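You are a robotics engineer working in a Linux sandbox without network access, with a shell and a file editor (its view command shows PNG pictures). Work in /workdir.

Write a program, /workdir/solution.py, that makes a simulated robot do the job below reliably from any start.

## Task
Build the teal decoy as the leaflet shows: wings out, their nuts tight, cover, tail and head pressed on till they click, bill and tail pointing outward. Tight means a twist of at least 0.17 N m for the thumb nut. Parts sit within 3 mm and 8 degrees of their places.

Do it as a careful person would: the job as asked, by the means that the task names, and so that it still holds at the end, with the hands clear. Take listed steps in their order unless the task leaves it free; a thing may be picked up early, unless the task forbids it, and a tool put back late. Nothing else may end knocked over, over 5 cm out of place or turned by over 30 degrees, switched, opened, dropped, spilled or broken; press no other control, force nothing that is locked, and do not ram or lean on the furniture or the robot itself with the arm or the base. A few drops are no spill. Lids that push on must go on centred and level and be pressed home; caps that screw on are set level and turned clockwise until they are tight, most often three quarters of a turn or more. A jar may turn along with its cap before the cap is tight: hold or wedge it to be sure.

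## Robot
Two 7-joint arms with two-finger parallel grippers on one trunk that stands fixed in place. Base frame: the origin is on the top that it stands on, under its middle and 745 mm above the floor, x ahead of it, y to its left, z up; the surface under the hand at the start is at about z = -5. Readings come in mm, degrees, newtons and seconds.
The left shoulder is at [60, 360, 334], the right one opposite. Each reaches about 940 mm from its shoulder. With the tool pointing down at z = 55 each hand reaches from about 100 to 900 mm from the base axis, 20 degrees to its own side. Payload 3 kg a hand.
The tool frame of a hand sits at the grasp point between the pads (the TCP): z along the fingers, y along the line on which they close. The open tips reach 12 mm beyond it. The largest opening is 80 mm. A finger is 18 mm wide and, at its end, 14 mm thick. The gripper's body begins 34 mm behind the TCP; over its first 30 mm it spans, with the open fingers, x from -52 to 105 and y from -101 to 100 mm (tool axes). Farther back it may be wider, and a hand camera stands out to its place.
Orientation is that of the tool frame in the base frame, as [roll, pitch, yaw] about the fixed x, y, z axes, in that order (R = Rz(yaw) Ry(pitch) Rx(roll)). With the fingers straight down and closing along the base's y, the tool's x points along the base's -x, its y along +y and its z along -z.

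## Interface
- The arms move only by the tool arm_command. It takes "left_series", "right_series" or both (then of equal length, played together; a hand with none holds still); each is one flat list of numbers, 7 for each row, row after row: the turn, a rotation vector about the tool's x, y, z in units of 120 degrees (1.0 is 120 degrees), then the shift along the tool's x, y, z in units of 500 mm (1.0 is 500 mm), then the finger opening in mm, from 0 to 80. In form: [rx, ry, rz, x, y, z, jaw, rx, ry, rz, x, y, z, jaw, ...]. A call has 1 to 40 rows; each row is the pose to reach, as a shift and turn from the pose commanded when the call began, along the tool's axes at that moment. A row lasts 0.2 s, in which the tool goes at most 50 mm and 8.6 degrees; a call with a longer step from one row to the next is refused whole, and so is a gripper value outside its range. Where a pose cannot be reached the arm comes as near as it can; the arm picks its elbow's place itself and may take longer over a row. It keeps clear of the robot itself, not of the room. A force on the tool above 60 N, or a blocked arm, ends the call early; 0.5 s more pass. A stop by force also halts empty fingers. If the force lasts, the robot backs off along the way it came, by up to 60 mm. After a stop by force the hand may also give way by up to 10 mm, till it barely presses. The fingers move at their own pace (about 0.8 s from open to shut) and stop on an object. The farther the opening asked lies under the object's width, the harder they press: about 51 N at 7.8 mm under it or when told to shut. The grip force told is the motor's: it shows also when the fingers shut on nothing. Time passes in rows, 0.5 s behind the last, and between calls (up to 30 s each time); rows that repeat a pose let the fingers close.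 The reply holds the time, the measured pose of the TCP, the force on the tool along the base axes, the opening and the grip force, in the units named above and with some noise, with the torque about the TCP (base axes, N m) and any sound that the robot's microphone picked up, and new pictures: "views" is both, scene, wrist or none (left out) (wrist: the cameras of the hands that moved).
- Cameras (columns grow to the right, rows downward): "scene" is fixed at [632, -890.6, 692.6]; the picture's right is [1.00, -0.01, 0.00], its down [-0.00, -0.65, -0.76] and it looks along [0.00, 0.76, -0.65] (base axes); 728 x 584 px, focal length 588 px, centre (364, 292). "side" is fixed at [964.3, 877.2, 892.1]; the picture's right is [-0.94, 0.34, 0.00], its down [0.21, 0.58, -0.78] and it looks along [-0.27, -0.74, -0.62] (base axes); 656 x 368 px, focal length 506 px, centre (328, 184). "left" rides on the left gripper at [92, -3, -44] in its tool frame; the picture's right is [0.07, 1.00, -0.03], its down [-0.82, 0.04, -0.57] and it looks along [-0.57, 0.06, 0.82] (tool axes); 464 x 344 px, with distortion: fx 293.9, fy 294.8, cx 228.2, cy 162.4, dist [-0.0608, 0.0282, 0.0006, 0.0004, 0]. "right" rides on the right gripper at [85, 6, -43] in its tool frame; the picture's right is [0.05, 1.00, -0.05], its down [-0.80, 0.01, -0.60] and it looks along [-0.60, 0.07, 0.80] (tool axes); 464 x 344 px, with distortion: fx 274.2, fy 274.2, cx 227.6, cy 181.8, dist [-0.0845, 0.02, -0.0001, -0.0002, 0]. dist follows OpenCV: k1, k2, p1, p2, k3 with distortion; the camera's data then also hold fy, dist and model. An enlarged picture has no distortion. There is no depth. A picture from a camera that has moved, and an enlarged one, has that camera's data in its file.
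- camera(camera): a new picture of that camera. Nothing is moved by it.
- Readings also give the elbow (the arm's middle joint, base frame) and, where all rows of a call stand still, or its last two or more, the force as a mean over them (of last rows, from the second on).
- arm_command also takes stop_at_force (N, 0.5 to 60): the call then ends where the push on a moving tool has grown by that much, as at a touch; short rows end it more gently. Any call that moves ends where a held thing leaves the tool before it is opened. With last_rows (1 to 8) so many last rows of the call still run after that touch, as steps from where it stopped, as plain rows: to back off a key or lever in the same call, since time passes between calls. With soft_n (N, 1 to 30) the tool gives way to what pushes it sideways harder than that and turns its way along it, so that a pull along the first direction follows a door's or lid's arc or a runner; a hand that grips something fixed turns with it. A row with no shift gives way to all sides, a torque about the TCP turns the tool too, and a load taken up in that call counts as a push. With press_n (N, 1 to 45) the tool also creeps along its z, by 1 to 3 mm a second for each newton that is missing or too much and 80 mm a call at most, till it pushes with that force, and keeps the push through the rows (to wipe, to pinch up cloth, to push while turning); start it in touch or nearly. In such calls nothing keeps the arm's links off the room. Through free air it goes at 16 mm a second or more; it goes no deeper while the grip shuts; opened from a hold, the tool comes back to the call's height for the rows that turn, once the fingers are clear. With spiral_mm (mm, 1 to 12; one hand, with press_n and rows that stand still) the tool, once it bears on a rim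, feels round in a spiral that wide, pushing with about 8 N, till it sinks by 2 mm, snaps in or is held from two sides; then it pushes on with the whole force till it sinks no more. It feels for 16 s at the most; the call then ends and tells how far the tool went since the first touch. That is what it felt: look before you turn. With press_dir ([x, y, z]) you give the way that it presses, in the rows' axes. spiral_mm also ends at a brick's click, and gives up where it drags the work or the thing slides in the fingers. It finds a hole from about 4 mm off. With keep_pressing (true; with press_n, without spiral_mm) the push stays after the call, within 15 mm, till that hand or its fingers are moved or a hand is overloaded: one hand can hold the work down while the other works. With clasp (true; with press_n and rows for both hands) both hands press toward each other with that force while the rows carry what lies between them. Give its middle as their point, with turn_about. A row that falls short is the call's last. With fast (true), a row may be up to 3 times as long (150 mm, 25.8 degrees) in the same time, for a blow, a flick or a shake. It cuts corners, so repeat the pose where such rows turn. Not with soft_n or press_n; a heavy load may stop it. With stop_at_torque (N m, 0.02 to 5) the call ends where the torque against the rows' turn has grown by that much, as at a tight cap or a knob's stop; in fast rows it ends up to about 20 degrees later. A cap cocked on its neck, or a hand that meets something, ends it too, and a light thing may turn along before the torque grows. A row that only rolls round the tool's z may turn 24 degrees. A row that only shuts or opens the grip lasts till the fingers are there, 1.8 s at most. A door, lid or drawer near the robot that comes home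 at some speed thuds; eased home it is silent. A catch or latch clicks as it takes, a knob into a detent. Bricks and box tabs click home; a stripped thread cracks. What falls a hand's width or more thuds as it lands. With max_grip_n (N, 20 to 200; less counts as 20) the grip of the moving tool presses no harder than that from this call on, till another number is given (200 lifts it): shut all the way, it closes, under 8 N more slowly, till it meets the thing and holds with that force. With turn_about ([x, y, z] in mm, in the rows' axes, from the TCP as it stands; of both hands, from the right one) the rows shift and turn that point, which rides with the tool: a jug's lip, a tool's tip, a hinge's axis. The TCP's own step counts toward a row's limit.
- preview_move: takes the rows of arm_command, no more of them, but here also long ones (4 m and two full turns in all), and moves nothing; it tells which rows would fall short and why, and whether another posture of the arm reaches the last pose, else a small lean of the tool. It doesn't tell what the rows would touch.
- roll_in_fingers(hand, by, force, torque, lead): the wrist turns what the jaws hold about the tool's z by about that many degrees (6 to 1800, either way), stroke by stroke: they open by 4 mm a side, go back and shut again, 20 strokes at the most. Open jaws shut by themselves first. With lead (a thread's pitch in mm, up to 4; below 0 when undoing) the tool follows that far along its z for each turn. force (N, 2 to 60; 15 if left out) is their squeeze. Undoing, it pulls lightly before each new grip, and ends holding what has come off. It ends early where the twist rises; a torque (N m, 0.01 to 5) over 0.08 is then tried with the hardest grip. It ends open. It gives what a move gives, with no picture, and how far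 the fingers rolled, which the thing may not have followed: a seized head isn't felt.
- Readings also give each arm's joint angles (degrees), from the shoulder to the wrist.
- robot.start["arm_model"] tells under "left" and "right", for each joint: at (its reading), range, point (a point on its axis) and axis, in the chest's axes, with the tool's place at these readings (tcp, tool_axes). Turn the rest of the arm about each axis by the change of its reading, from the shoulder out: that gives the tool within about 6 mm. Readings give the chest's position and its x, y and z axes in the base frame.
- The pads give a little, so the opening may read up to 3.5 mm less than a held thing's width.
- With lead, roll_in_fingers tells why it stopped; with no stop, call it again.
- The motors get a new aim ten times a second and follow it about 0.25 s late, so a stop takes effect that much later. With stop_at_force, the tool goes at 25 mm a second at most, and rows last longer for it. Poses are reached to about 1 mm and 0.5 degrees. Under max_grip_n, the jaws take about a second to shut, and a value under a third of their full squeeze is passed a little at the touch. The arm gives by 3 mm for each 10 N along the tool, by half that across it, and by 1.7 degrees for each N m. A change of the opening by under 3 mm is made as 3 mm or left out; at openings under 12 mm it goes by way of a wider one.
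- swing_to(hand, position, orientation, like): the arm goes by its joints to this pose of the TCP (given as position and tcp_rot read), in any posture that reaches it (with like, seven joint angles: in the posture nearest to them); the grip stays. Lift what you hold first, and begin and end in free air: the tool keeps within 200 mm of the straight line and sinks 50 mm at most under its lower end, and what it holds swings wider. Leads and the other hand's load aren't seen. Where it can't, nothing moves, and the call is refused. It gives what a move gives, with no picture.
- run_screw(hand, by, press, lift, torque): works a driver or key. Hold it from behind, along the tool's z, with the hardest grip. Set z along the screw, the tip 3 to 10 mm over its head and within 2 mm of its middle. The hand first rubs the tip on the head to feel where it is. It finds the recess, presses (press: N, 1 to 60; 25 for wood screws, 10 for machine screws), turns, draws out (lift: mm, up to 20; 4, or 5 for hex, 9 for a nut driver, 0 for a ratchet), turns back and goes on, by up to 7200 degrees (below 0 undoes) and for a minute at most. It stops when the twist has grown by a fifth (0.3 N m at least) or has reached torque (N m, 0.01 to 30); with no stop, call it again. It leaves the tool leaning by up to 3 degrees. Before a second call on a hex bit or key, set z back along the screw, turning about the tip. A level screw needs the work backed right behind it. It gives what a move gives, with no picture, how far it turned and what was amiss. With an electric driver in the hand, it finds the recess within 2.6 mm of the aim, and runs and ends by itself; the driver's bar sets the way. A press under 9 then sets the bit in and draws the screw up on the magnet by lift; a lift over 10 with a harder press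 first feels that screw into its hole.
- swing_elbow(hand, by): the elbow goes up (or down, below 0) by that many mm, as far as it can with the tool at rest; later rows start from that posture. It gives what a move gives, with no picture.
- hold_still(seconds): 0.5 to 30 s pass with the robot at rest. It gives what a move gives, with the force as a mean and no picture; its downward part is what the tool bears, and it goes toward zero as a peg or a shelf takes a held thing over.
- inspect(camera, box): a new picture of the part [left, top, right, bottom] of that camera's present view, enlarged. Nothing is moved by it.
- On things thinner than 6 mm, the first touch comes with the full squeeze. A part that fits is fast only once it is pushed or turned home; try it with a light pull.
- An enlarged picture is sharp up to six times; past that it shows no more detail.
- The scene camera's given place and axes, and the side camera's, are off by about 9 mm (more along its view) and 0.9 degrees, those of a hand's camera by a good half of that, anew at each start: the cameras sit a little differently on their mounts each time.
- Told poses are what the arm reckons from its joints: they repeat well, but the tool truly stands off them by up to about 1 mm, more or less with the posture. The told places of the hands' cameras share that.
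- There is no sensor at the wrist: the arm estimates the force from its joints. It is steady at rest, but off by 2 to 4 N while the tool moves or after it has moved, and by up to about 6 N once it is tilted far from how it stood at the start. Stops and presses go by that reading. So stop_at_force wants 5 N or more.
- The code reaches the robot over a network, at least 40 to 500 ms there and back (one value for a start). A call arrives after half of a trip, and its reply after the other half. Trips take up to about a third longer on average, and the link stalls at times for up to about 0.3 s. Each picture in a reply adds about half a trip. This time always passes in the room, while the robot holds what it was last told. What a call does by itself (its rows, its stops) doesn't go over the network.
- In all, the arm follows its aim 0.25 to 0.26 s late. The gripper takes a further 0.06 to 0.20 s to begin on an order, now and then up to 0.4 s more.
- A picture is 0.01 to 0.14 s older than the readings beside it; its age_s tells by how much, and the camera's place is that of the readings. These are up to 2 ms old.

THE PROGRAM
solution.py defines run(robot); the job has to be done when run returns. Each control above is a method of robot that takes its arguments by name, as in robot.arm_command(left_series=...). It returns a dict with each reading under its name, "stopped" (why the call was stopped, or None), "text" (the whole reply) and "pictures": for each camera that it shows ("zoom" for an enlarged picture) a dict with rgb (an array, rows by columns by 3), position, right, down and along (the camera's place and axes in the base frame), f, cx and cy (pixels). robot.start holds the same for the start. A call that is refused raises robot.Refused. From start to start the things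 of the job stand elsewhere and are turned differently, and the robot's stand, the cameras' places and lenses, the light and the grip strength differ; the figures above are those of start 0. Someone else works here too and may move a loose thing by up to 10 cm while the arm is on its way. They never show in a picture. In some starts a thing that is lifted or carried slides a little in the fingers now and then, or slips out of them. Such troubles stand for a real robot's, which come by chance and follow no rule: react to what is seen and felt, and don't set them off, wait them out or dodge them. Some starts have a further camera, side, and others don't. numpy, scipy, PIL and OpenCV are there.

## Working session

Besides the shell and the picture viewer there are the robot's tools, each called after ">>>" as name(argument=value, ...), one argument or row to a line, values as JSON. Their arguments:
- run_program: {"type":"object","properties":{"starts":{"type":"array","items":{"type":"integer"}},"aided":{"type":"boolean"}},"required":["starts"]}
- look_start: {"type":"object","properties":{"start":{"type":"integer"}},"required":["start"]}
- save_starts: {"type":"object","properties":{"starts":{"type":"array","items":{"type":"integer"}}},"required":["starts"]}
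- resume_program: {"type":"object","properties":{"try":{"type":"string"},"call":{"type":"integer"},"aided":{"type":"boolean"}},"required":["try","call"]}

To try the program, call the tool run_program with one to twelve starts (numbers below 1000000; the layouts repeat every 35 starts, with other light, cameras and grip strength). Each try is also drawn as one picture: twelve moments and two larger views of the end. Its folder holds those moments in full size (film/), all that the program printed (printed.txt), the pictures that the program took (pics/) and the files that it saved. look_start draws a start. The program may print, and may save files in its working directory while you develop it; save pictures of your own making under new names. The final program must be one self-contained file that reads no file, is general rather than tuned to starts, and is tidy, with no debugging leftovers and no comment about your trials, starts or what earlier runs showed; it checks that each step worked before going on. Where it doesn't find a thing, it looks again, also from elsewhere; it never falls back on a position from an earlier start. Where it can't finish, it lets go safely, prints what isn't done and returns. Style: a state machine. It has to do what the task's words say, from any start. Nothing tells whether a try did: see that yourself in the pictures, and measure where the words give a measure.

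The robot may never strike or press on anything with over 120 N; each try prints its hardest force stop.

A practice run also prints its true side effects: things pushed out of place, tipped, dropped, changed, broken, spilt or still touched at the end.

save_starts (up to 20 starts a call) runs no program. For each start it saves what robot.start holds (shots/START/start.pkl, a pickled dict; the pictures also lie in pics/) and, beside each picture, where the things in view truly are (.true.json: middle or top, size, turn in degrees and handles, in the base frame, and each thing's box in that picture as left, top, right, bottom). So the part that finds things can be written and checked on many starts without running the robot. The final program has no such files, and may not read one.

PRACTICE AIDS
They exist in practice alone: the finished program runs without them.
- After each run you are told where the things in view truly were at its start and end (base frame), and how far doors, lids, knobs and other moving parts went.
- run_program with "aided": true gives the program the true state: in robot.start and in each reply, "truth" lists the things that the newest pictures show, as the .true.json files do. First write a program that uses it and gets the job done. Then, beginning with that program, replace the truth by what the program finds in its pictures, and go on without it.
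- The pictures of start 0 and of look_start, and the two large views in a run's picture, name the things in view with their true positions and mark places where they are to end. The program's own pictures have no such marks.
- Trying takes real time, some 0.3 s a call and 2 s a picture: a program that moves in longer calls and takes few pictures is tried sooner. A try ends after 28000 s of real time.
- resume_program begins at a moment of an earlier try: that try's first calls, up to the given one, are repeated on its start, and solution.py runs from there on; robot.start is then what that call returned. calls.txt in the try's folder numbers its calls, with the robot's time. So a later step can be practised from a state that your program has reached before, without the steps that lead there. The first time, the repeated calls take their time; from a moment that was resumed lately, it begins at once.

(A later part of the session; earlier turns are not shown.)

```bash
cd /workdir && cat src/e_bench.py
```

```text
# ---------------------------------------------------------------- what stands where, and plans

# An arm with a grasp on a part at some pose of the part, and the room that the hand has there.
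Hold = collections.namedtuple('Hold', 'cost arm grasp pose room')
STANDOFF = 45.0
# The ways to hold the shut fingers for a touch, with their lowest edge on z = 0.
POINTERS = np.array([shift(z=abs(T[2, :2]) @ FINGER[0, 1, :2]) @ T @ shift(z=-TIP) for T in (
    turn(Z, bearing) @ turn(Y, 180 - slant) @ turn(Z, roll) for bearing in range(0, 360, 30)
    for slant, roll in [(0, 0), *itertools.product((25, 45), range(0, 360, 90))])])


def resting(shape, up):
    """The pose of a shape that lies on z = 0 with that axis up and its middle over the origin."""
    axis = unit(np.cross(up, Z)) if abs(up[2]) < 0.999 else X
    T = turn(axis, lean(up)) @ frame(-shape.middle)
    return shift(z=-carry(T, shape.corners)[:, 2].min()) @ T


@functools.lru_cache(maxsize=None)
def room_between(first, second):
    """The room between two hands that come in to these grasps on one part."""
    return min(box_distance(hand_boxes(a.width + 10, a.width, swept=True),
                            carry(invert(a.pose) @ b.pose, hand_shape(round(b.width)).skin(10)), cap=15)
               for a, b in ((first, second), (second, first)))


def partners(hold, others):
    """Those of the other hand's holds that can be taken at the same time as this one, the best first."""
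    rooms = [(h, room_between(hold.grasp, h.grasp)) for h in others if h.arm is not hold.arm]
    return sorted((h._replace(cost=h.cost + 16 / (room + 2)) for h, room in rooms if room > 2), key=lambda h: h.cost)


class Bench:
    """What is known of the table top, and the moves that are possible on it."""

    def __init__(self, arms):
        self.arms = arms
        self.table, self.hull, self.body, self.parts = 0.0, body_shape(), None, []
        self.fixtures, self.spots = np.zeros((0, 3)), np.zeros((0, 4))

    def other(self, arm):
        return next(a for a in self.arms if a is not arm)

    def holder(self, part):
        return next((arm for arm in self.arms if arm.part is part), None)

    def things(self, but=None):
        parts = [(p.shape, p.pose) for p in self.parts if not self.holder(p)]
        return [(shape, T) for shape, T in [(self.hull, self.body)] + parts if T is not None and shape is not but]

    def assembly(self, but=None):
        """The body with the parts that sit on it without play, as one shape; and the other parts on it."""
        mounted = [p for p in self.parts if p.mounted and p is not but]
        shapes = [p.shape.moved(invert(self.body) @ p.pose) for p in mounted if 'wing' not in p.name]
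        return (Shape([piece for shape in [self.hull] + shapes for piece in shape.pieces]),
                [(p.shape, p.pose) for p in mounted if 'wing' in p.name])

    def move_body(self, T):
        for part in self.parts:
            if part.mounted:
                part.pose = T @ invert(self.body) @ part.pose
        self.body = T

    def obstacles(self, but=None, more=()):
        return np.vstack([self.fixtures, *more] + [carry(T, shape.skin()) for shape, T in self.things(but)])

    def room(self, arm, pose, joints, boxes, obstacles):
        """How far the boxes of a hand, and its arm, are from the obstacles and the table."""
        lowest = pose[2, 3] + (boxes * pose[2, :3]).min(1).sum(1).min()
        middles, radii = arm.links(joints)
        lowest_link = (middles[:, 2] - radii).min()
        high = obstacles[obstacles[:, 2] > lowest_link - 40]
        return min(lowest - self.table, lowest_link - self.table, (cdist(high, middles) - radii).min(initial=40),
                   box_distance(boxes, carry(invert(pose), obstacles[obstacles[:, 2] > lowest - 40])))

    def route(self, arm, target):
        """Poses that take a hand and its load to the target, as low as is clear; None if there is no way."""
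        start = arm.pose
        (first, last), strain = arm.solve([start, target])
        if np.isinf(strain[1]):
            return None
        first[6] = arm.joints[6] + wrap(first[6] - arm.joints[6])
        boxes, obstacles = arm.boxes(), self.obstacles(more=[self.other(arm).skin()])
        turning = arm.forward(np.linspace(first, last, 21))[0]
        angle = 20 * max(gap(A, B)[1] for A, B in zip(turning, turning[1:]))
        count = int(1.6 * max(gap(start, target)[0] / ROW_MM, angle / ROW_DEGREES)) + 2
        shares = np.sin(np.linspace(0, np.pi / 2, count + 1))[:, None] ** 2
        crossing = arm.forward(first + shares * (last - first))[0]
        crossing[:, :3, 3] = start[:3, 3] + shares * (target[:3, 3] - start[:3, 3])
        crossing[0], crossing[-1] = start, target
        for floor in min(start[2, 3], target[2, 3]) + np.array([0, 25, 50, 80, 120, 170, 230, 300]):
            crossing[:, 2, 3] = np.maximum(crossing[:, 2, 3], floor)
            path = np.array([start, *line(start, crossing[0]), *crossing[1:], *line(crossing[-1], target)])
            joints, strain = arm.solve(path)
            way = np.r_[0, np.cumsum(np.linalg.norm(np.diff(path[:, :3, 3], axis=0), axis=1))]
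            if np.isinf(strain[way > 60]).any() or abs(np.diff(joints[way > 60], axis=0)).max(initial=0) > 40:
                continue
            room = np.array([self.room(arm, T, q, boxes, obstacles) for T, q in zip(path, joints)])
            if (room > np.minimum(18, np.minimum(room[0] + way / 8, room[-1] + (way[-1] - way) / 8) - 3)).all():
                return list(path[1:])
        return None

    def leeway(self, arm, step):
        """The room that a hand and its load have along a short straight step."""
        boxes, obstacles = arm.boxes(), self.obstacles(more=[self.other(arm).skin()])
        return np.array([self.room(arm, frame(share * step) @ arm.pose, arm.joints, boxes, obstacles)
                         for share in np.linspace(0.3, 1, 8)])

    def way_out(self, arm):
        """Where a short step brings a hand that is hemmed in, with the most room all the way."""
        steps = [40 * Z, *circle(30, 25, 12), *circle(40, 0, 12)]
        reached = arm.solve([frame(step) @ arm.pose for step in steps])[1] < np.inf
        room = np.array([self.leeway(arm, step) for step in steps])
        return frame(steps[np.argmax(room.mean(1) + 3 * room.min(1) + 10 * reached)]) @ arm.pose

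    def vantages(self, arm, shape, T, distance, slant, unlike=()):
        """Poses for a look at a thing, the best first: in reach, unhindered, and across the given cameras."""
        point, skin = carry(T, shape.middle), carry(T, shape.skin(8)[::1 + len(shape.skin(8)) // 60])
        poses = [arm.vantage(point, distance * farther, bearing, angle) for farther, angle in
                 ((1, slant), (1.25, 0.6 * slant), (1.3, 58), (1.5, 5)) for bearing in range(0, 360, 20)]
        other = self.other(arm)
        blockers = self.things(shape) + [(hand_shape(round(other.width)), other.pose)]
        obstacles = self.obstacles(more=[other.skin()])
        costs = {}
        for k, (pose, joints, strain) in enumerate(zip(poses, *arm.solve(poses))):
            if k == 36 and len(costs) > 8:
                break
            if strain < np.inf and self.room(arm, pose, joints, hand_boxes(80, 0), obstacles) > 25:
                eye = (pose @ arm.camera)[:3, 3]
                hidden = np.any([s.hides(carry(invert(B), skin), carry(invert(B), eye)) for s, B in blockers], axis=0)
                alike = [unit((point - eye)[:2]) @ unit((point - C[:3, 3])[:2]) for C in unlike]
                costs[k] = (0.5 * strain + abs(joints - arm.joints).max() / 150 + 6 * hidden.mean() + 1.5 * (k // 18)
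                            + 2 * max([a * a + 0.6 * a for a in alike], default=0))
        return [poses[k] for k in sorted(costs, key=costs.get)]

    def holds(self, pairs, poses, obstacles, steepest):
        """Each pair of arm and grasp that can get at the part, with the best of the part's poses for it."""
        found = {}
        for arm in self.arms:
            tries = [(grasp, pose, pose @ grasp.pose) for a, grasp in pairs if a is arm for pose in poses]
            tries = [(grasp, pose, T) for grasp, pose, T in tries if lean(-T[:3, 2]) < steepest]
            if not tries:
                continue
            joints, strain = arm.solve([T for _, _, T in tries])
            strain = np.maximum(strain, arm.solve([T @ shift(z=-STANDOFF) for _, _, T in tries])[1])
            costs = 0.6 * strain + [grasp.cost + 3 * (lean(-T[:3, 2]) / steepest) ** 1.5 for grasp, _, T in tries]
            for k in np.argsort(costs):
                grasp, pose, T = tries[k]
                if costs[k] < np.inf and (arm, grasp) not in found:
                    room = self.room(arm, T, joints[k], hand_boxes(grasp.width + 6, grasp.width, swept=True), obstacles)
                    if room > (0 if grasp is arm.grasp else 1):
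                        found[arm, grasp] = Hold(costs[k] + 4 / (room + 1), arm, grasp, pose, room)
        return sorted(found.values(), key=lambda hold: hold.cost)

    def picks(self, part, pose, firm=False, more=()):
        """The ways to get hold of a part that lies at the pose, or the way that it is held."""
        if pose is None:
            arm = self.holder(part)
            return [Hold(0, arm, arm.grasp, None, 0)]
        if any(cdist(wing[:, :2], carry(pose, part.shape.skin(8))[:, :2]).min() < 8 for wing in more):
            return []
        pairs = [(arm, grasp) for arm in self.arms for grasp in part.grasps if grasp.firm or not firm]
        return self.holds(pairs, [pose], self.obstacles(part.shape, more), 58)

    def seats(self, part, pairs, more=()):
        goals = [self.body @ goal for goal in part.goals]
        pairs = [(arm, grasp) for arm, grasp in pairs if grasp.firm]
        return self.holds(pairs, goals, self.obstacles(part.shape, more), 6 if part.fastening == 'screw' else 36)

    def meeting(self, giver, taker):
        """The taker's hold at the place in the air where both hands can be on the part; None if there is none."""
        left, right = (h.grasp.pose for h in sorted((giver, taker), key=lambda hold: hold.arm.name))
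        across = unit(right[:3, 2] - left[:3, 2])
        ahead = unit(np.cross(across, 0.01 * left[:3, 0] - right[:3, 2] - left[:3, 2]))
        level = invert(frame((left[:3, 3] + right[:3, 3]) / 2, np.c_[ahead, across, np.cross(ahead, across)]))
        poses = np.array([shift(x, 0, z) @ turn(Z, yaw) @ turn(X, roll) @ turn(Y, pitch) @ level
                          for x, z, yaw, roll, pitch in itertools.product(
                              (480, 560), (200, 260, 320), (-20, 0, 20), (-15, 0, 15), range(0, 360, 30))])
        solved = [(h, *h.arm.solve(poses @ h.grasp.pose @ shift(z=-back))) for h in (giver, taker) for back in (0, 70)]
        costs = 0.3 * sum(strain for _, _, strain in solved) + poses[:, 2, 3] / 200
        obstacles = self.obstacles()
        for k in np.argsort(costs)[:150]:
            if costs[k] < np.inf and all(self.room(h.arm, poses[k] @ h.grasp.pose, joints[k], hand_boxes(80, 0, True),
                                                   obstacles) > 30 for h, joints, _ in solved):
                return taker._replace(pose=poses[k])
        return None

    def plan(self, part, pose, more=(), handovers=1):
        """Holds that bring a part to its place: the first one, those of any hand-overs, and that at the place."""
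        picks = {(h.arm, h.grasp): h for h in self.picks(part, pose, True, more)}
        direct = [(picks[h.arm, h.grasp], h) for h in self.seats(part, picks, more)]
        if direct:
            return list(min(direct, key=lambda chain: chain[0].cost + chain[1].cost))
        pairs = list(itertools.product(self.arms, part.grasps))
        picks = self.picks(part, pose, False, more)[:40]
        seats = self.seats(part, pairs, more) if picks else []
        once = ((a, b) for a in picks for b in partners(a, seats)[:2])
        twice = ((a, between, b) for between in (Hold(grasp.cost, arm, grasp, None, 0) for arm, grasp in pairs)
                 for b in partners(between, seats)[:1] for a in partners(between, picks)[:1])
        for chains in (once, twice)[:handovers]:
            for chain in sorted(chains, key=lambda chain: sum(hold.cost for hold in chain))[:12]:
                meetings = [self.meeting(a, b) for a, b in zip(chain, chain[1:])]
                if all(meetings):
                    return [chain[0], *meetings, chain[-1]]
        return None

    def plan_aside(self, part, pose, more=()):
        """Two holds that take a part to a free spot from where it can be mounted later."""
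        picks = {(h.arm, grasp): h for h in self.picks(part, pose)[:24] for grasp in part.releases(h.grasp)}
        obstacles = self.obstacles(part.shape, more)
        standing = obstacles[obstacles[:, 2] > self.table + BOARD + 1][::3]
        nearest = max((T[:3, :3] @ up for T in part.twins for up in part.any_ups), key=lambda up: up @ part.pose[2, :3])
        rests = [turn(Z, yaw) @ resting(part.shape, up) for up in (nearest, Z) for yaw in range(0, 360, 45)]
        spots = self.spots[self.spots[:, 3] > min(part.shape.radius, 50), :3]
        room = cdist(spots[:, :2], standing[:, :2]).min(1) - part.shape.radius
        costs = np.where(room > 15, cdist(spots, [part.pose[:3, 3]])[:, 0] / 8 - np.minimum(room, 100), np.inf)
        for _ in range(6):
            if not picks or costs.min(initial=np.inf) == np.inf:
                break
            spot = spots[costs.argmin()]
            costs[cdist(spots, [spot])[:, 0] < 70] = np.inf
            for hold in self.holds(picks, [frame(spot) @ T for T in rests], self.obstacles(part.shape), 58)[:3]:
                if self.plan(part, hold.pose, more):
                    return [picks[hold.arm, hold.grasp], hold]
        return None

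    def in_the_way(self, part):
        """A loose neighbour that keeps the hands from the part, if there is one."""
        skin = carry(part.pose, part.shape.skin(8))
        for other in self.parts:
            pose = other.pose
            if other is part or other.mounted or pose is None or cdist(skin, carry(pose, other.shape.skin(8))).min() > 110:
                continue
            other.pose = None
            freed = self.picks(part, part.pose)
            other.pose = pose
            if freed and self.plan_aside(other, pose):
                return other
        return None

    def touch(self, arm, stations):
        """Poses of a shut hand, turned alike, for stations of a point, obstacles and the room needed there."""
        poses = [frame(point) @ POINTERS for point, _, _ in stations]
        joints, strains = zip(*map(arm.solve, poses))
        costs = np.max(strains, 0) + 2 * POINTERS[:, 2, 2]
        for k in np.argsort(costs):
            if costs[k] < np.inf and all(self.room(arm, T[k], q[k], hand_boxes(0), obstacles) > needed
                                         for T, q, (_, obstacles, needed) in zip(poses, joints, stations)):
                yield [T[k] for T in poses]

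    def plan_shove(self, part):
        """An arm and the poses with which its shut fingers shove a part out to where it can be taken."""
        skin, obstacles = carry(part.pose, part.shape.skin()), self.obstacles(part.shape)
        middle, tree = carry(part.pose, part.shape.middle), cKDTree(obstacles)
        flanks, ways = skin[skin[:, 2] > skin[:, 2].min() + 5], []
        for way, distance in itertools.product(circle(1, sides=24), (30, 60, 90, 120)):
            track = flanks[:, None] + np.outer(np.arange(10, distance + 1, 10), way)
            rubbing = (tree.query(track, distance_upper_bound=3)[0] < 3).sum() / len(flanks)
            if rubbing < 0.3 and cdist(self.spots[self.spots[:, 3] > 0, :2], [(middle + distance * way)[:2]]).min() < 30:
                ways.append((distance + 400 * rubbing, way, distance))
        for _, way, distance in sorted(ways, key=lambda w: w[0]):
            if not any(hold.room > 3 for hold in self.picks(part, frame((distance - 15) * way) @ part.pose)):
                continue
            lane = skin[abs((skin - middle) @ np.cross(Z, way)) < 16]
            start = middle + (((lane - middle) @ way).min() - 20) * way - 3 * Z
            stations = [(start + z * Z, np.vstack([obstacles, skin]), 2) for z in (50, 25, 0)]
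            stations += [(start + s * (distance + 8) * way, obstacles, 2) for s in (0.33, 0.67, 1)]
            for arm in sorted(self.arms, key=lambda a: -SIDE[a.name] * middle[1]):
                for above, _, behind, _, _, end in self.touch(arm, stations):
                    return arm, above, behind, end
        return None

    def wedges(self, arm, stroke):
        """Poses for shut fingers where the far wing would swing, were the other hand to turn the body along."""
        axis, obstacles = stroke[0][:3, 3], self.obstacles()
        busy = np.vstack([self.other(arm).skin(T) for T in (shift(z=30) @ stroke[0], *stroke)])
        wings = np.vstack([carry(T, shape.skin(1.5)) for shape, T in self.assembly()[1]]) - axis
        reach = np.linalg.norm(wings, axis=1)
        clockwise = unit(np.cross(wings[reach.argmax()], Z))
        for share in (0.85, 0.92):
            edge = max(wings[abs(reach - share * reach.max()) < 5], key=lambda point: point @ clockwise)
            point = axis + edge + 20 * clockwise - 9 * Z
            yield from (pose for pose, _ in self.touch(arm, [(point, obstacles, 3), (point, busy, 22)]))

    def plan_twist(self, part):
        """A hold for turning a nut on its stud, if there is one, and poses for the other hand as a wedge."""
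        pairs = [(arm, grasp) for arm in self.arms for grasp in part.grasps if grasp.firm]
        holds, first = self.holds(pairs, [self.body @ part.goals[0]], self.obstacles(part.shape), 6), None
        for hold in sorted(holds, key=lambda h: h.cost - SIDE[h.arm.name] * (h.pose - self.body)[1, 3] / 5):
            stroke = [hold.pose @ hold.grasp.pose @ turn(Z, a) for a in (0, STROKE / 2, STROKE)]
            if hold.arm.solve(stroke)[1].max() < np.inf:
                first, wedges = first or hold, list(itertools.islice(self.wedges(self.other(hold.arm), stroke), 6))
                if len(wedges) > 1:
                    return hold, wedges
        return first, []
```

```bash
cd /workdir && cat src/f_find.py src/g_rig.py
```

```text
# ---------------------------------------------------------------- finding things on the table

CELL, CORNER, CELLS = 2.0, np.array([200.0, -660.0]), np.array([370, 660])
DIRECTIONS = 12
# Hues as the logarithms of red and of blue over green, with the table as grey, and how far they may be off.
HUES = {'red': ((0.7, -0.15), (0.3, 0.3)), 'rust': ((0.48, -0.27), (0.2, 0.2)), 'brass': ((0.22, -0.62), (0.18, 0.32)),
        'brown': ((0.1, -0.11), (0.12, 0.14)), 'blue': ((-0.1, 0.4), (0.3, 0.2)), 'black': ((0.04, 0), (0.16, 0.14)),
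        'grey': ((0.12, -0.12), (0.25, 0.28))}


class Chart:
    """What views from above show on level planes over the table: edges, by their direction, and hues."""

    def __init__(self, views, table):
        self.views, self.table, self.layers = views, table, {}
        self.hues = {v: np.log((v.smooth[..., ::2] + 8) / (v.smooth[..., 1:2] + 8)) for v in views}
        self.whites = {v: np.percentile([w.smooth[::9, ::9, 0] for w in views if w.mount is v.mount], 75) for v in views}
        greys = [np.median([self.hues[w][::9, ::9] for w in views if w.mount is v.mount], axis=(0, 1, 2)) for v in views]
        for view, grey in zip(views, greys):
            self.hues[view] -= grey
        self.sheets = [sheet for sheet in map(self.sheet, views) if sheet]

    def sheet(self, view):
        """A view laid flat on the table; its channels are the edge directions and, last, what it covers."""
        x, y = (np.arange(2 * n) * CELL / 2 + c - CELL / 4 for n, c in zip(CELLS, CORNER))
        back = invert(view.pose)[:3]
        lens = np.array([[view.f, 0, view.centre[0]], [0, view.f, view.centre[1]], [0, 0, 1]])
        H = lens @ back @ [[CELL / 2, 0, x[0]], [0, CELL / 2, y[0]], [0, 0, self.table], [0, 0, 1]]
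        clear = np.pad(np.ones(view.size[::-1] - 6, np.uint8), 3)
        for shape, T in view.blockers[:1]:
            for solid in shape.solids:
                outline = np.clip(view.project(carry(T, solid.rings.reshape(-1, 3))), -3000, 3000)
                cv2.fillConvexPoly(clear, cv2.convexHull(outline.astype(np.int32)), 0)
        covered = cv2.warpPerspective(clear, H, (len(x), len(y)), flags=cv2.WARP_INVERSE_MAP)[::2, ::2]
        left, top, width, height = cv2.boundingRect(covered)
        if min(width, height) < 4:
            return None
        covered = covered[top:top + height, left:left + width].astype(np.float32)
        flat = cv2.warpPerspective(np.sqrt(view.smooth + 10), H @ [[1, 0, 2 * left], [0, 1, 2 * top], [0, 0, 1]],
                                   (2 * width, 2 * height), flags=cv2.WARP_INVERSE_MAP | cv2.INTER_LINEAR,
                                   borderMode=cv2.BORDER_REPLICATE)
        rise = cv2.Sobel(flat, cv2.CV_32F, 1, 0, scale=0.125) + 1j * cv2.Sobel(flat, cv2.CV_32F, 0, 1, scale=0.125)
        doubled = (rise ** 2).sum(-1)
        strength = abs(doubled) / (abs(doubled) + 0.06)
        channels = []
        for k in range(DIRECTIONS):
            edges = strength * (0.5 - 0.5 * np.cos(np.angle(doubled) - np.float32(2 * np.pi * k / DIRECTIONS))) ** 10
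            edges = cv2.resize(cv2.dilate(edges, np.ones((3, 3))), (width, height), interpolation=cv2.INTER_AREA)
            channels.append(cv2.GaussianBlur(edges, (0, 0), 0.6) * covered)
        return view.pose[:3, 3], (left, top), channels + [covered]

    def layer(self, z):
        """The edges that the views agree on at a height, 0 to 100 for each direction and cell."""
        if z not in self.layers:
            total = np.zeros((DIRECTIONS + 1, *CELLS[::-1]), np.float32)
            for eye, corner, channels in self.sheets:
                shrink = (eye[2] - z) / (eye[2] - self.table)
                under = (eye[:2] - CORNER) / CELL
                offset = under + shrink * (corner - under)
                left, top = np.maximum(offset.astype(int), 0)
                window = total[:, top:top + channels[0].shape[0], left:left + channels[0].shape[1]]
                for part, channel in zip(window, channels):
                    part += cv2.warpAffine(channel, np.c_[shrink * np.eye(2), offset - (left, top)], part.shape[::-1])
            self.layers[z] = (100 * total[:-1] / (total[-1] + 0.4)).astype(np.int16)
        return self.layers[z]

    def guesses(self, shape, ups, levels, allowed, count=6):
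        """The resting poses at which most of a shape's outline lies on edges, within the allowed cells."""
        found = []
        for up, level in itertools.product(ups, levels):
            rest = shift(z=level) @ resting(shape, up)
            index, fraction, _, _ = shape.outline(carry(invert(rest), 3000 * Z), 40 + int(shape.radius / 2))
            points = carry(rest, shape.on_edges(index, fraction))
            angles = heading((carry(rest, shape.on_edges(index, fraction + 0.1)) - points).T)
            layers = [self.layer(z) for z in 4 * np.rint(points[:, 2] / 4)]
            rim = int(np.linalg.norm(points[:, :2], axis=1).max() / CELL) + 1
            left, top, width, height = cv2.boundingRect(allowed[rim:-rim, rim:-rim])
            if not width:
                continue
            first, window = np.array([left, top]) + rim, allowed[rim + top:, rim + left:][:height, :width]
            crosswise = (abs(wrap(angles, 180)) > 45).astype(int)
            for yaw in np.linspace(0, 360, min(3 * rim, 120), endpoint=False):
                cells = np.rint(carry(turn(Z, yaw), points)[:, :2] / CELL).astype(int) + first
                directions = np.rint((angles + yaw) * DIRECTIONS / 180).astype(int) % DIRECTIONS
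                totals = np.zeros((2, height, width), np.int16)
                for layer, group, k, (i, j) in zip(layers, crosswise, directions, cells):
                    totals[group] += layer[k, j:j + height, i:i + width]
                total = totals[0] + totals[1] + 2 * np.minimum(*totals)
                _, most, _, cell = cv2.minMaxLoc(total * window)
                found.append((most / len(points), shift(*CORNER + CELL * (first + cell)) @ turn(Z, yaw) @ rest))
        kept, marks = [], shape.skin(8)[::1 + len(shape.skin(8)) // 150]
        for _, T in sorted(found, key=lambda f: -f[0])[:150]:
            if len(kept) < count and all(cdist(carry(T, marks), carry(K, shape.skin())).min(1).max() > 6 for K in kept):
                kept.append(T)
        return kept

    def showing(self, points, share=0.3):
        return [view for view in self.views if view.holds(view.project(points)).mean() > share]

    def tinged(self, part, view, pixels):
        """Which of the pixels have about the part's hue; of a pale part, only its shaded faces count."""
        (hue, leeway), hues = HUES[part.colour], read(self.hues[view], pixels)
        bare = part.shape.pale & (read(view.smooth, pixels)[..., 0] > 0.87 * self.whites[view])
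        return (np.linalg.norm((hues - hue) / leeway, axis=-1) < 1.3) & ~bare

    def blots(self, part, allowed):
        """Small patches of the allowed cells near which every view shows something of the part's colour."""
        places, kept = cell_places(self.table + BOARD), np.ones(CELLS[::-1], np.uint8)
        for view in self.views:
            pixels = view.project(places)
            blots = np.uint8(self.tinged(part, view, pixels) | ~view.holds(pixels))
            kept &= cv2.dilate(cv2.erode(blots, disc(2)), disc(20))
        _, labels, stats, _ = cv2.connectedComponentsWithStats(cv2.erode(kept, disc(12)) & cv2.erode(allowed, disc(16)))
        small = [label for label in np.argsort(-stats[:, cv2.CC_STAT_AREA]) if stats[label, 2:4].max() * CELL < 140]
        return [cv2.dilate(np.uint8(labels == label), disc(12)) & allowed for label in small[:5]]

    def likeness(self, part, T, things):
        """How well the colours at a pose suit the part, from 0 to 1."""
        hues, tinged, skin = [np.zeros((1, 2))], [[0]], part.shape.skin()
        for view in self.showing(carry(T, skin)):
            points = carry(T, skin[~part.shape.hides(skin, carry(invert(T), view.pose[:3, 3]))])
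            pixels, seen = view.project(points)[None], view.shows(points, things)
            hues.append(read(self.hues[view], pixels)[0, seen])
            tinged.append((self.tinged(part, view, pixels)[0] & seen)[view.shows(points)])
        hue, leeway = HUES[part.colour]
        miss = (((np.median(np.vstack(hues), 0) - hue) / leeway) ** 2).sum()
        self.share = np.concatenate(tinged).mean()  # DEV
        taken = footprint(things[1:])[footprint([(part.shape, T)]) > 0]
        return np.exp(-0.1 * miss ** 2 - 2 * (taken.sum() / (len(taken) + 1)) ** 2) * min(1, 0.4 + 3 * np.concatenate(tinged).mean())

    def find(self, part, ups, levels, things, allowed):
        """The pose of a part that the views bear out best, and how well; where edges fail, its colour leads."""
        def best_in(cells):
            fits = [fit_part(part, guess, self.showing(carry(guess, part.shape.corners)), things, count=110)
                    for guess in self.guesses(part.shape, ups, levels, cells)]
            return best([(None, 0.0)] + [(T, merit * self.likeness(part, T, things)) for T, merit in fits])

        found = best_in(allowed)
        return found if found[1] > 0.52 else best([found, *map(best_in, self.blots(part, allowed))])

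    def ground(self, things):
        """Points on the boards, and bare level spots among the things, each with its free radius."""
        places, votes = cell_places(self.table + BOARD), np.zeros(CELLS[::-1])
        for view in self.views:
            pixels = view.project(places)
            red, blue = cv2.split(read(self.hues[view], pixels))
            votes += view.holds(pixels) * np.where((red > 0.15) & (blue < -0.2) & (red - blue > 0.45), 2, -1)
        orange = cv2.morphologyEx((votes > 0) & ~cv2.dilate(footprint(things), disc(8)), cv2.MORPH_OPEN, disc(10))
        covered = cv2.dilate(footprint(things[1:]), disc(24))
        boards = np.zeros_like(orange)
        count, labels = cv2.connectedComponents(cv2.dilate(orange, disc(12)) | covered)
        for label in range(1, count):
            cells = cv2.findNonZero(orange * (labels == label))
            if cells is not None and max(cv2.minAreaRect(cells)[1]) * CELL < 340:
                cv2.fillConvexPoly(boards, cv2.boxPoints(cv2.minAreaRect(cells)).astype(np.int32), 1)
        boards = cv2.dilate(boards | orange, disc(4))
        edges = np.where(boards, *(self.layer(4 * round(z / 4)).max(0) for z in (self.table + BOARD + 4, self.table)))
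        bare = ((edges < 45) | covered) & (votes != 0) & (cv2.morphologyEx(boards, cv2.MORPH_GRADIENT, disc(6)) == 0)
        among = np.array([carry(T, shape.middle)[:2] for shape, T in things] + [(360, 450), (360, -450)])
        inside = cv2.fillConvexPoly(np.zeros_like(orange), cv2.convexHull(np.int32((among - CORNER) / CELL)), 1)
        places[boards == 0, 2] = self.table
        spots = np.dstack([places, CELL * cv2.distanceTransform(bare, cv2.DIST_L2, 3) * inside])[::8, ::8]
        return places[::2, ::2][boards[::2, ::2] > 0] - 1.5 * Z, spots.reshape(-1, 4)


def cell_places(z):
    return np.dstack([*(CORNER[:, None, None] + CELL * np.indices(CELLS[::-1])[::-1]), np.full(CELLS[::-1], z)])


def disc(radius):
    return cv2.getStructuringElement(cv2.MORPH_ELLIPSE, (2 * int(radius / CELL) + 1,) * 2)


def footprint(things):
    """The cells that the things stand over."""
    covered = np.zeros(CELLS[::-1], np.uint8)
    for shape, T in things:
        for solid in shape.solids:
            cells = np.rint((carry(T, solid.rings.reshape(-1, 3))[:, :2] - CORNER) / CELL)
            cv2.fillConvexPoly(covered, cv2.convexHull(cells.astype(np.int32)), 1)
    return covered


# ---------------------------------------------------------------- moving about and looking

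class Rig:
    """The two arms at the bench: the moves and looks that the job's states are made of."""

    def __init__(self, robot):
        readings = dict(robot.start)
        self.arms = [Arm(robot, name, readings) for name in HANDS]
        self.bench = Bench(self.arms)

    def park(self, arm):
        """Takes an arm out of the way and back to its usual posture."""
        home = shift(470, SIDE[arm.name] * 540, 300) @ turn(Y, 180)
        for _ in range(5):
            if max(gap(arm.pose, home)) < 5:
                break
            arm.sweep(self.bench.route(arm, home) or line(arm.pose, self.bench.way_out(arm)))
        else:
            raise Trouble(f'the {arm.name} arm finds no way out')
        usual = arm.solve([home])[0][0]
        if abs(usual - arm.joints).max() > 12:
            arm.call('swing_to', hand=arm.name, position=home[:3, 3].tolist(), orientation=[180, 0, 180],
                     like=usual.tolist())

    def travel(self, arm, *targets):
        """Takes a hand to the first of the targets that there is a way to."""
        if abs(wrap(arm.solve([arm.pose])[0][0] - arm.joints)).max() > 35:
            self.park(arm)
        for hindrance in (None, self.bench.other(arm), arm):
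            if hindrance:
                self.park(hindrance)
            for target in targets[:4]:
                path = self.bench.route(arm, target)
                if path:
                    arm.sweep(path)
                    if max(gap(arm.pose, target)) > 8:
                        raise Trouble(f'the {arm.name} arm fell short')
                    return
        raise Trouble(f'the {arm.name} arm finds no way')

    def view(self, arm, box=((0, 0), (1, 1))):
        other = self.bench.other(arm)
        fingers = Shape(hand_shape(round(arm.width)).pieces[len(PALM):])
        return View(arm.picture(box), arm.mount, [(fingers, arm.pose), (hand_shape(round(other.width)), other.pose)])

    def look(self, arm, points, margin=12):
        """A view of the points and what lies within the margin of them."""
        grown = np.reshape(points, (-1, 1, 3)) + margin * np.vstack([np.eye(3), -np.eye(3)])
        return self.view(arm, arm.box_round(grown.reshape(-1, 3)))

    def face(self, arm, shape, T, distance, slant, unlike=()):
        """Brings a hand's camera to where it sees a thing well."""
        poses = self.bench.vantages(arm, shape, T, distance, slant, unlike)
        if not poses:
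            raise Trouble(f'the {arm.name} camera has no place to look from')
        self.travel(arm, *poses)

    def make_room(self, arm, point, radius=450):
        """Parks the other arm if it is near a point where this one is to work."""
        other = self.bench.other(arm)
        if np.linalg.norm(other.pose[:2, 3] - point[:2]) < radius:
            self.park(other)

    def free_arm(self, point):
        """The empty hand on the point's side of the table, with room made for it."""
        arm = min(self.arms, key=lambda a: (a.part is not None, -SIDE[a.name] * point[1]))
        self.make_room(arm, point)
        return arm

    def scan(self, arm, aside=0):
        """Views from above of an arm's half of the table; aside shifts and turns the camera's stations."""
        self.park(self.bench.other(arm))
        side, views = SIDE[arm.name], []
        arm.jaw = 80
        for x, y, bearing, slant in ((570, 150, 30, 12), (610, 300, 0, 22), (570, 350, -35, 12)):
            point = x, side * (y + aside * (y - 250) / 30), 0
            self.travel(arm, *[arm.vantage(point, 430, side * bearing + a, slant) for a in (aside, 0)])
            views += [self.view(arm, np.add([(0, 0), (0.5, 0.5)], corner))
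                      for corner in itertools.product((0, 0.5), repeat=2)]
        return views

    def circle(self, arm, shape, T, points, stations):
        """Views of the points around a thing, one by one from several sides; stations are distances and slants."""
        cameras = []
        for distance, slant in stations:
            self.face(arm, shape, T, distance, slant, cameras)
            cameras.append(arm.pose @ arm.camera)
            yield self.look(arm, points, 18)

    def surroundings(self, part, pose):
        """Points that span a part and the deck around its place."""
        deck = carry(self.bench.body @ shift(*0.6 * part.goals[0][:2, 3]), circle(60))
        return np.vstack([carry(pose, part.shape.corners), deck])

    def sight_body(self, views, part, pose):
        """Brings the body's pose up to date, trusting the last view most, and makes the views agree on it."""
        bench, sightings = self.bench, []
        for view in views:
            shape, wings = bench.assembly(part)
            T, merit, _ = fit(shape, bench.body, [view], spread(2, 0.6, 0.08, 1.5), 6, [(part.shape, pose), *wings],
                              count=700)
            print('   body merit %.2f' % merit, twist_between(bench.body, T) * [1, 1, 1, 57, 57, 57])  # DEV
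            if merit > 0.38:
                bench.move_body(T)
                sightings.append((view, T))
        if not sightings:
            raise Trouble('the body is not where it was')
        for view, T in sightings:
            view.told = bench.body @ invert(T) @ view.told

    def gauge(self, part, on_body):
        """Measures with both cameras how a part sits in the hand; on_body, also where the body is under it."""
        bench = self.bench
        arm = bench.holder(part)
        arm.confirm_hold()
        guess = arm.pose @ invert(arm.grasp.pose)
        points = self.surroundings(part, guess) if on_body else carry(guess, part.shape.corners)
        views = [self.look(a, points, 16) for a in (bench.other(arm), arm)]
        if on_body:
            self.sight_body(views, part, guess)
        fits = [fit(part.shape, guess, views, sigma, reach, bench.things(), 0.3 if on_body else 1.5)
                for sigma, reach in ((spread(1, 1, 0.7, 0.7), 3), (spread(4, 4, 6, 3), 10))]
        T, merit, _ = fits[int(fits[1][1] > fits[0][1] + 0.05)]
        print('   held merit %.2f %.2f' % (fits[0][1], fits[1][1]), twist_between(invert(arm.pose) @ guess, invert(arm.pose) @ T) * [1, 1, 1, 57, 57, 57])  # DEV
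        if merit < 0.4:
            raise Trouble(f'the {part.name} is not made out in the hand')
        arm.grasp = Grasp(invert(T) @ arm.pose, arm.grasp.width, 0, arm.grasp.firm)
        return T

    def sight_mounted(self, arm, part, slant):
        """Brings the poses of the body and of a part on it up to date; tells whether the part is made out."""
        bench, stations = self.bench, ((240, slant), (240, slant + 15))
        self.make_room(arm, part.pose[:3, 3])
        arm.jaw = 80
        views = list(self.circle(arm, part.shape, part.pose, self.surroundings(part, part.pose), stations))
        self.sight_body(views, part, part.pose)
        T, merit, _ = fit(part.shape, part.pose, views, spread(1, 3, 2.5, 2.5), 6, bench.things(part.shape), 0.3)
        print('   check %.2f' % merit, min((twist_between(np.eye(4), invert(bench.body @ g) @ T) * [1, 1, 1, 57, 57, 57] for g in part.goals), key=np.linalg.norm))  # DEV
        if merit > 0.4:
            part.pose = T
        return merit > 0.4

    def take(self, arm, part, grasp, pose):
        """Moves the open hand in to a grasp on the part and closes it; backs out again if that fails."""
        target = pose @ grasp.pose
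        before = target @ shift(z=(arm.pose[:3, 3] - target[:3, 3]) @ target[:3, 2])
        opening = arm.jaw
        arm.glide(before)
        if arm.feel(target, step=4) < 4:
            arm.grip(0)
            print('   took', arm.width, '%.1f' % grasp.width, arm.force, np.array(gap(arm.pose, target)))  # DEV
            if -6 < arm.width - grasp.width < 3:
                arm.part, arm.grasp = part, Grasp(invert(pose) @ arm.pose, grasp.width, 0, grasp.firm)
                return
            arm.grip(opening)
        arm.glide(before)
        raise Trouble(f'the fingers did not get hold of the {part.name}')

    def lift(self, arm, target):
        """Lifts a held part; if the body comes up with it, sets both down again and lets go."""
        part, start, tare = arm.part, arm.pose, arm.force
        arm.glide(target)
        print('   lifted', arm.force - tare)  # DEV
        if arm.force[2] - tare[2] < -6.5:
            arm.feel(start, 15)
            self.let_go(arm)
            part.pose, part.mounted = start @ invert(arm.grasp.pose), True
            raise Trouble(f'the {part.name} is stuck')

    def let_go(self, arm, back=STANDOFF):
        """Opens the hand, though not so far that the backs of its fingers jam, and draws it back."""
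        arm.part = None
        arm.grip(max(arm.width, arm.grasp.width) + 6)
        if arm.width < arm.jaw - 0.7:
            arm.grip(min(arm.width - 1.2, arm.jaw - 3))
            print('   eased', arm.width)  # DEV
        arm.glide(arm.pose @ shift(z=-back))

    def lower(self, arm, target, enough):
        """Feels a held part down until it is near enough to the target; gives how far above that it stays."""
        tare = arm.force
        for attempt in range(3):
            if attempt == 1:
                for _ in range(4):
                    arm.push(12, tare)
            if attempt == 2:
                arm.follow([arm.pose] * 3, press_n=10, spiral_mm=3, press_dir=(-arm.pose[2, :3]).tolist())
            arm.feel(frame([*arm.pose[:2, 3], target[2, 3] - 6], target[:3, :3]) if attempt else shift(z=-6) @ target)
            short = arm.pose[2, 3] - target[2, 3]
            print('   short %.1f' % short, arm.force, twist_between(target, arm.pose)[:3])  # DEV
            if short < enough:
                break
        return short
```

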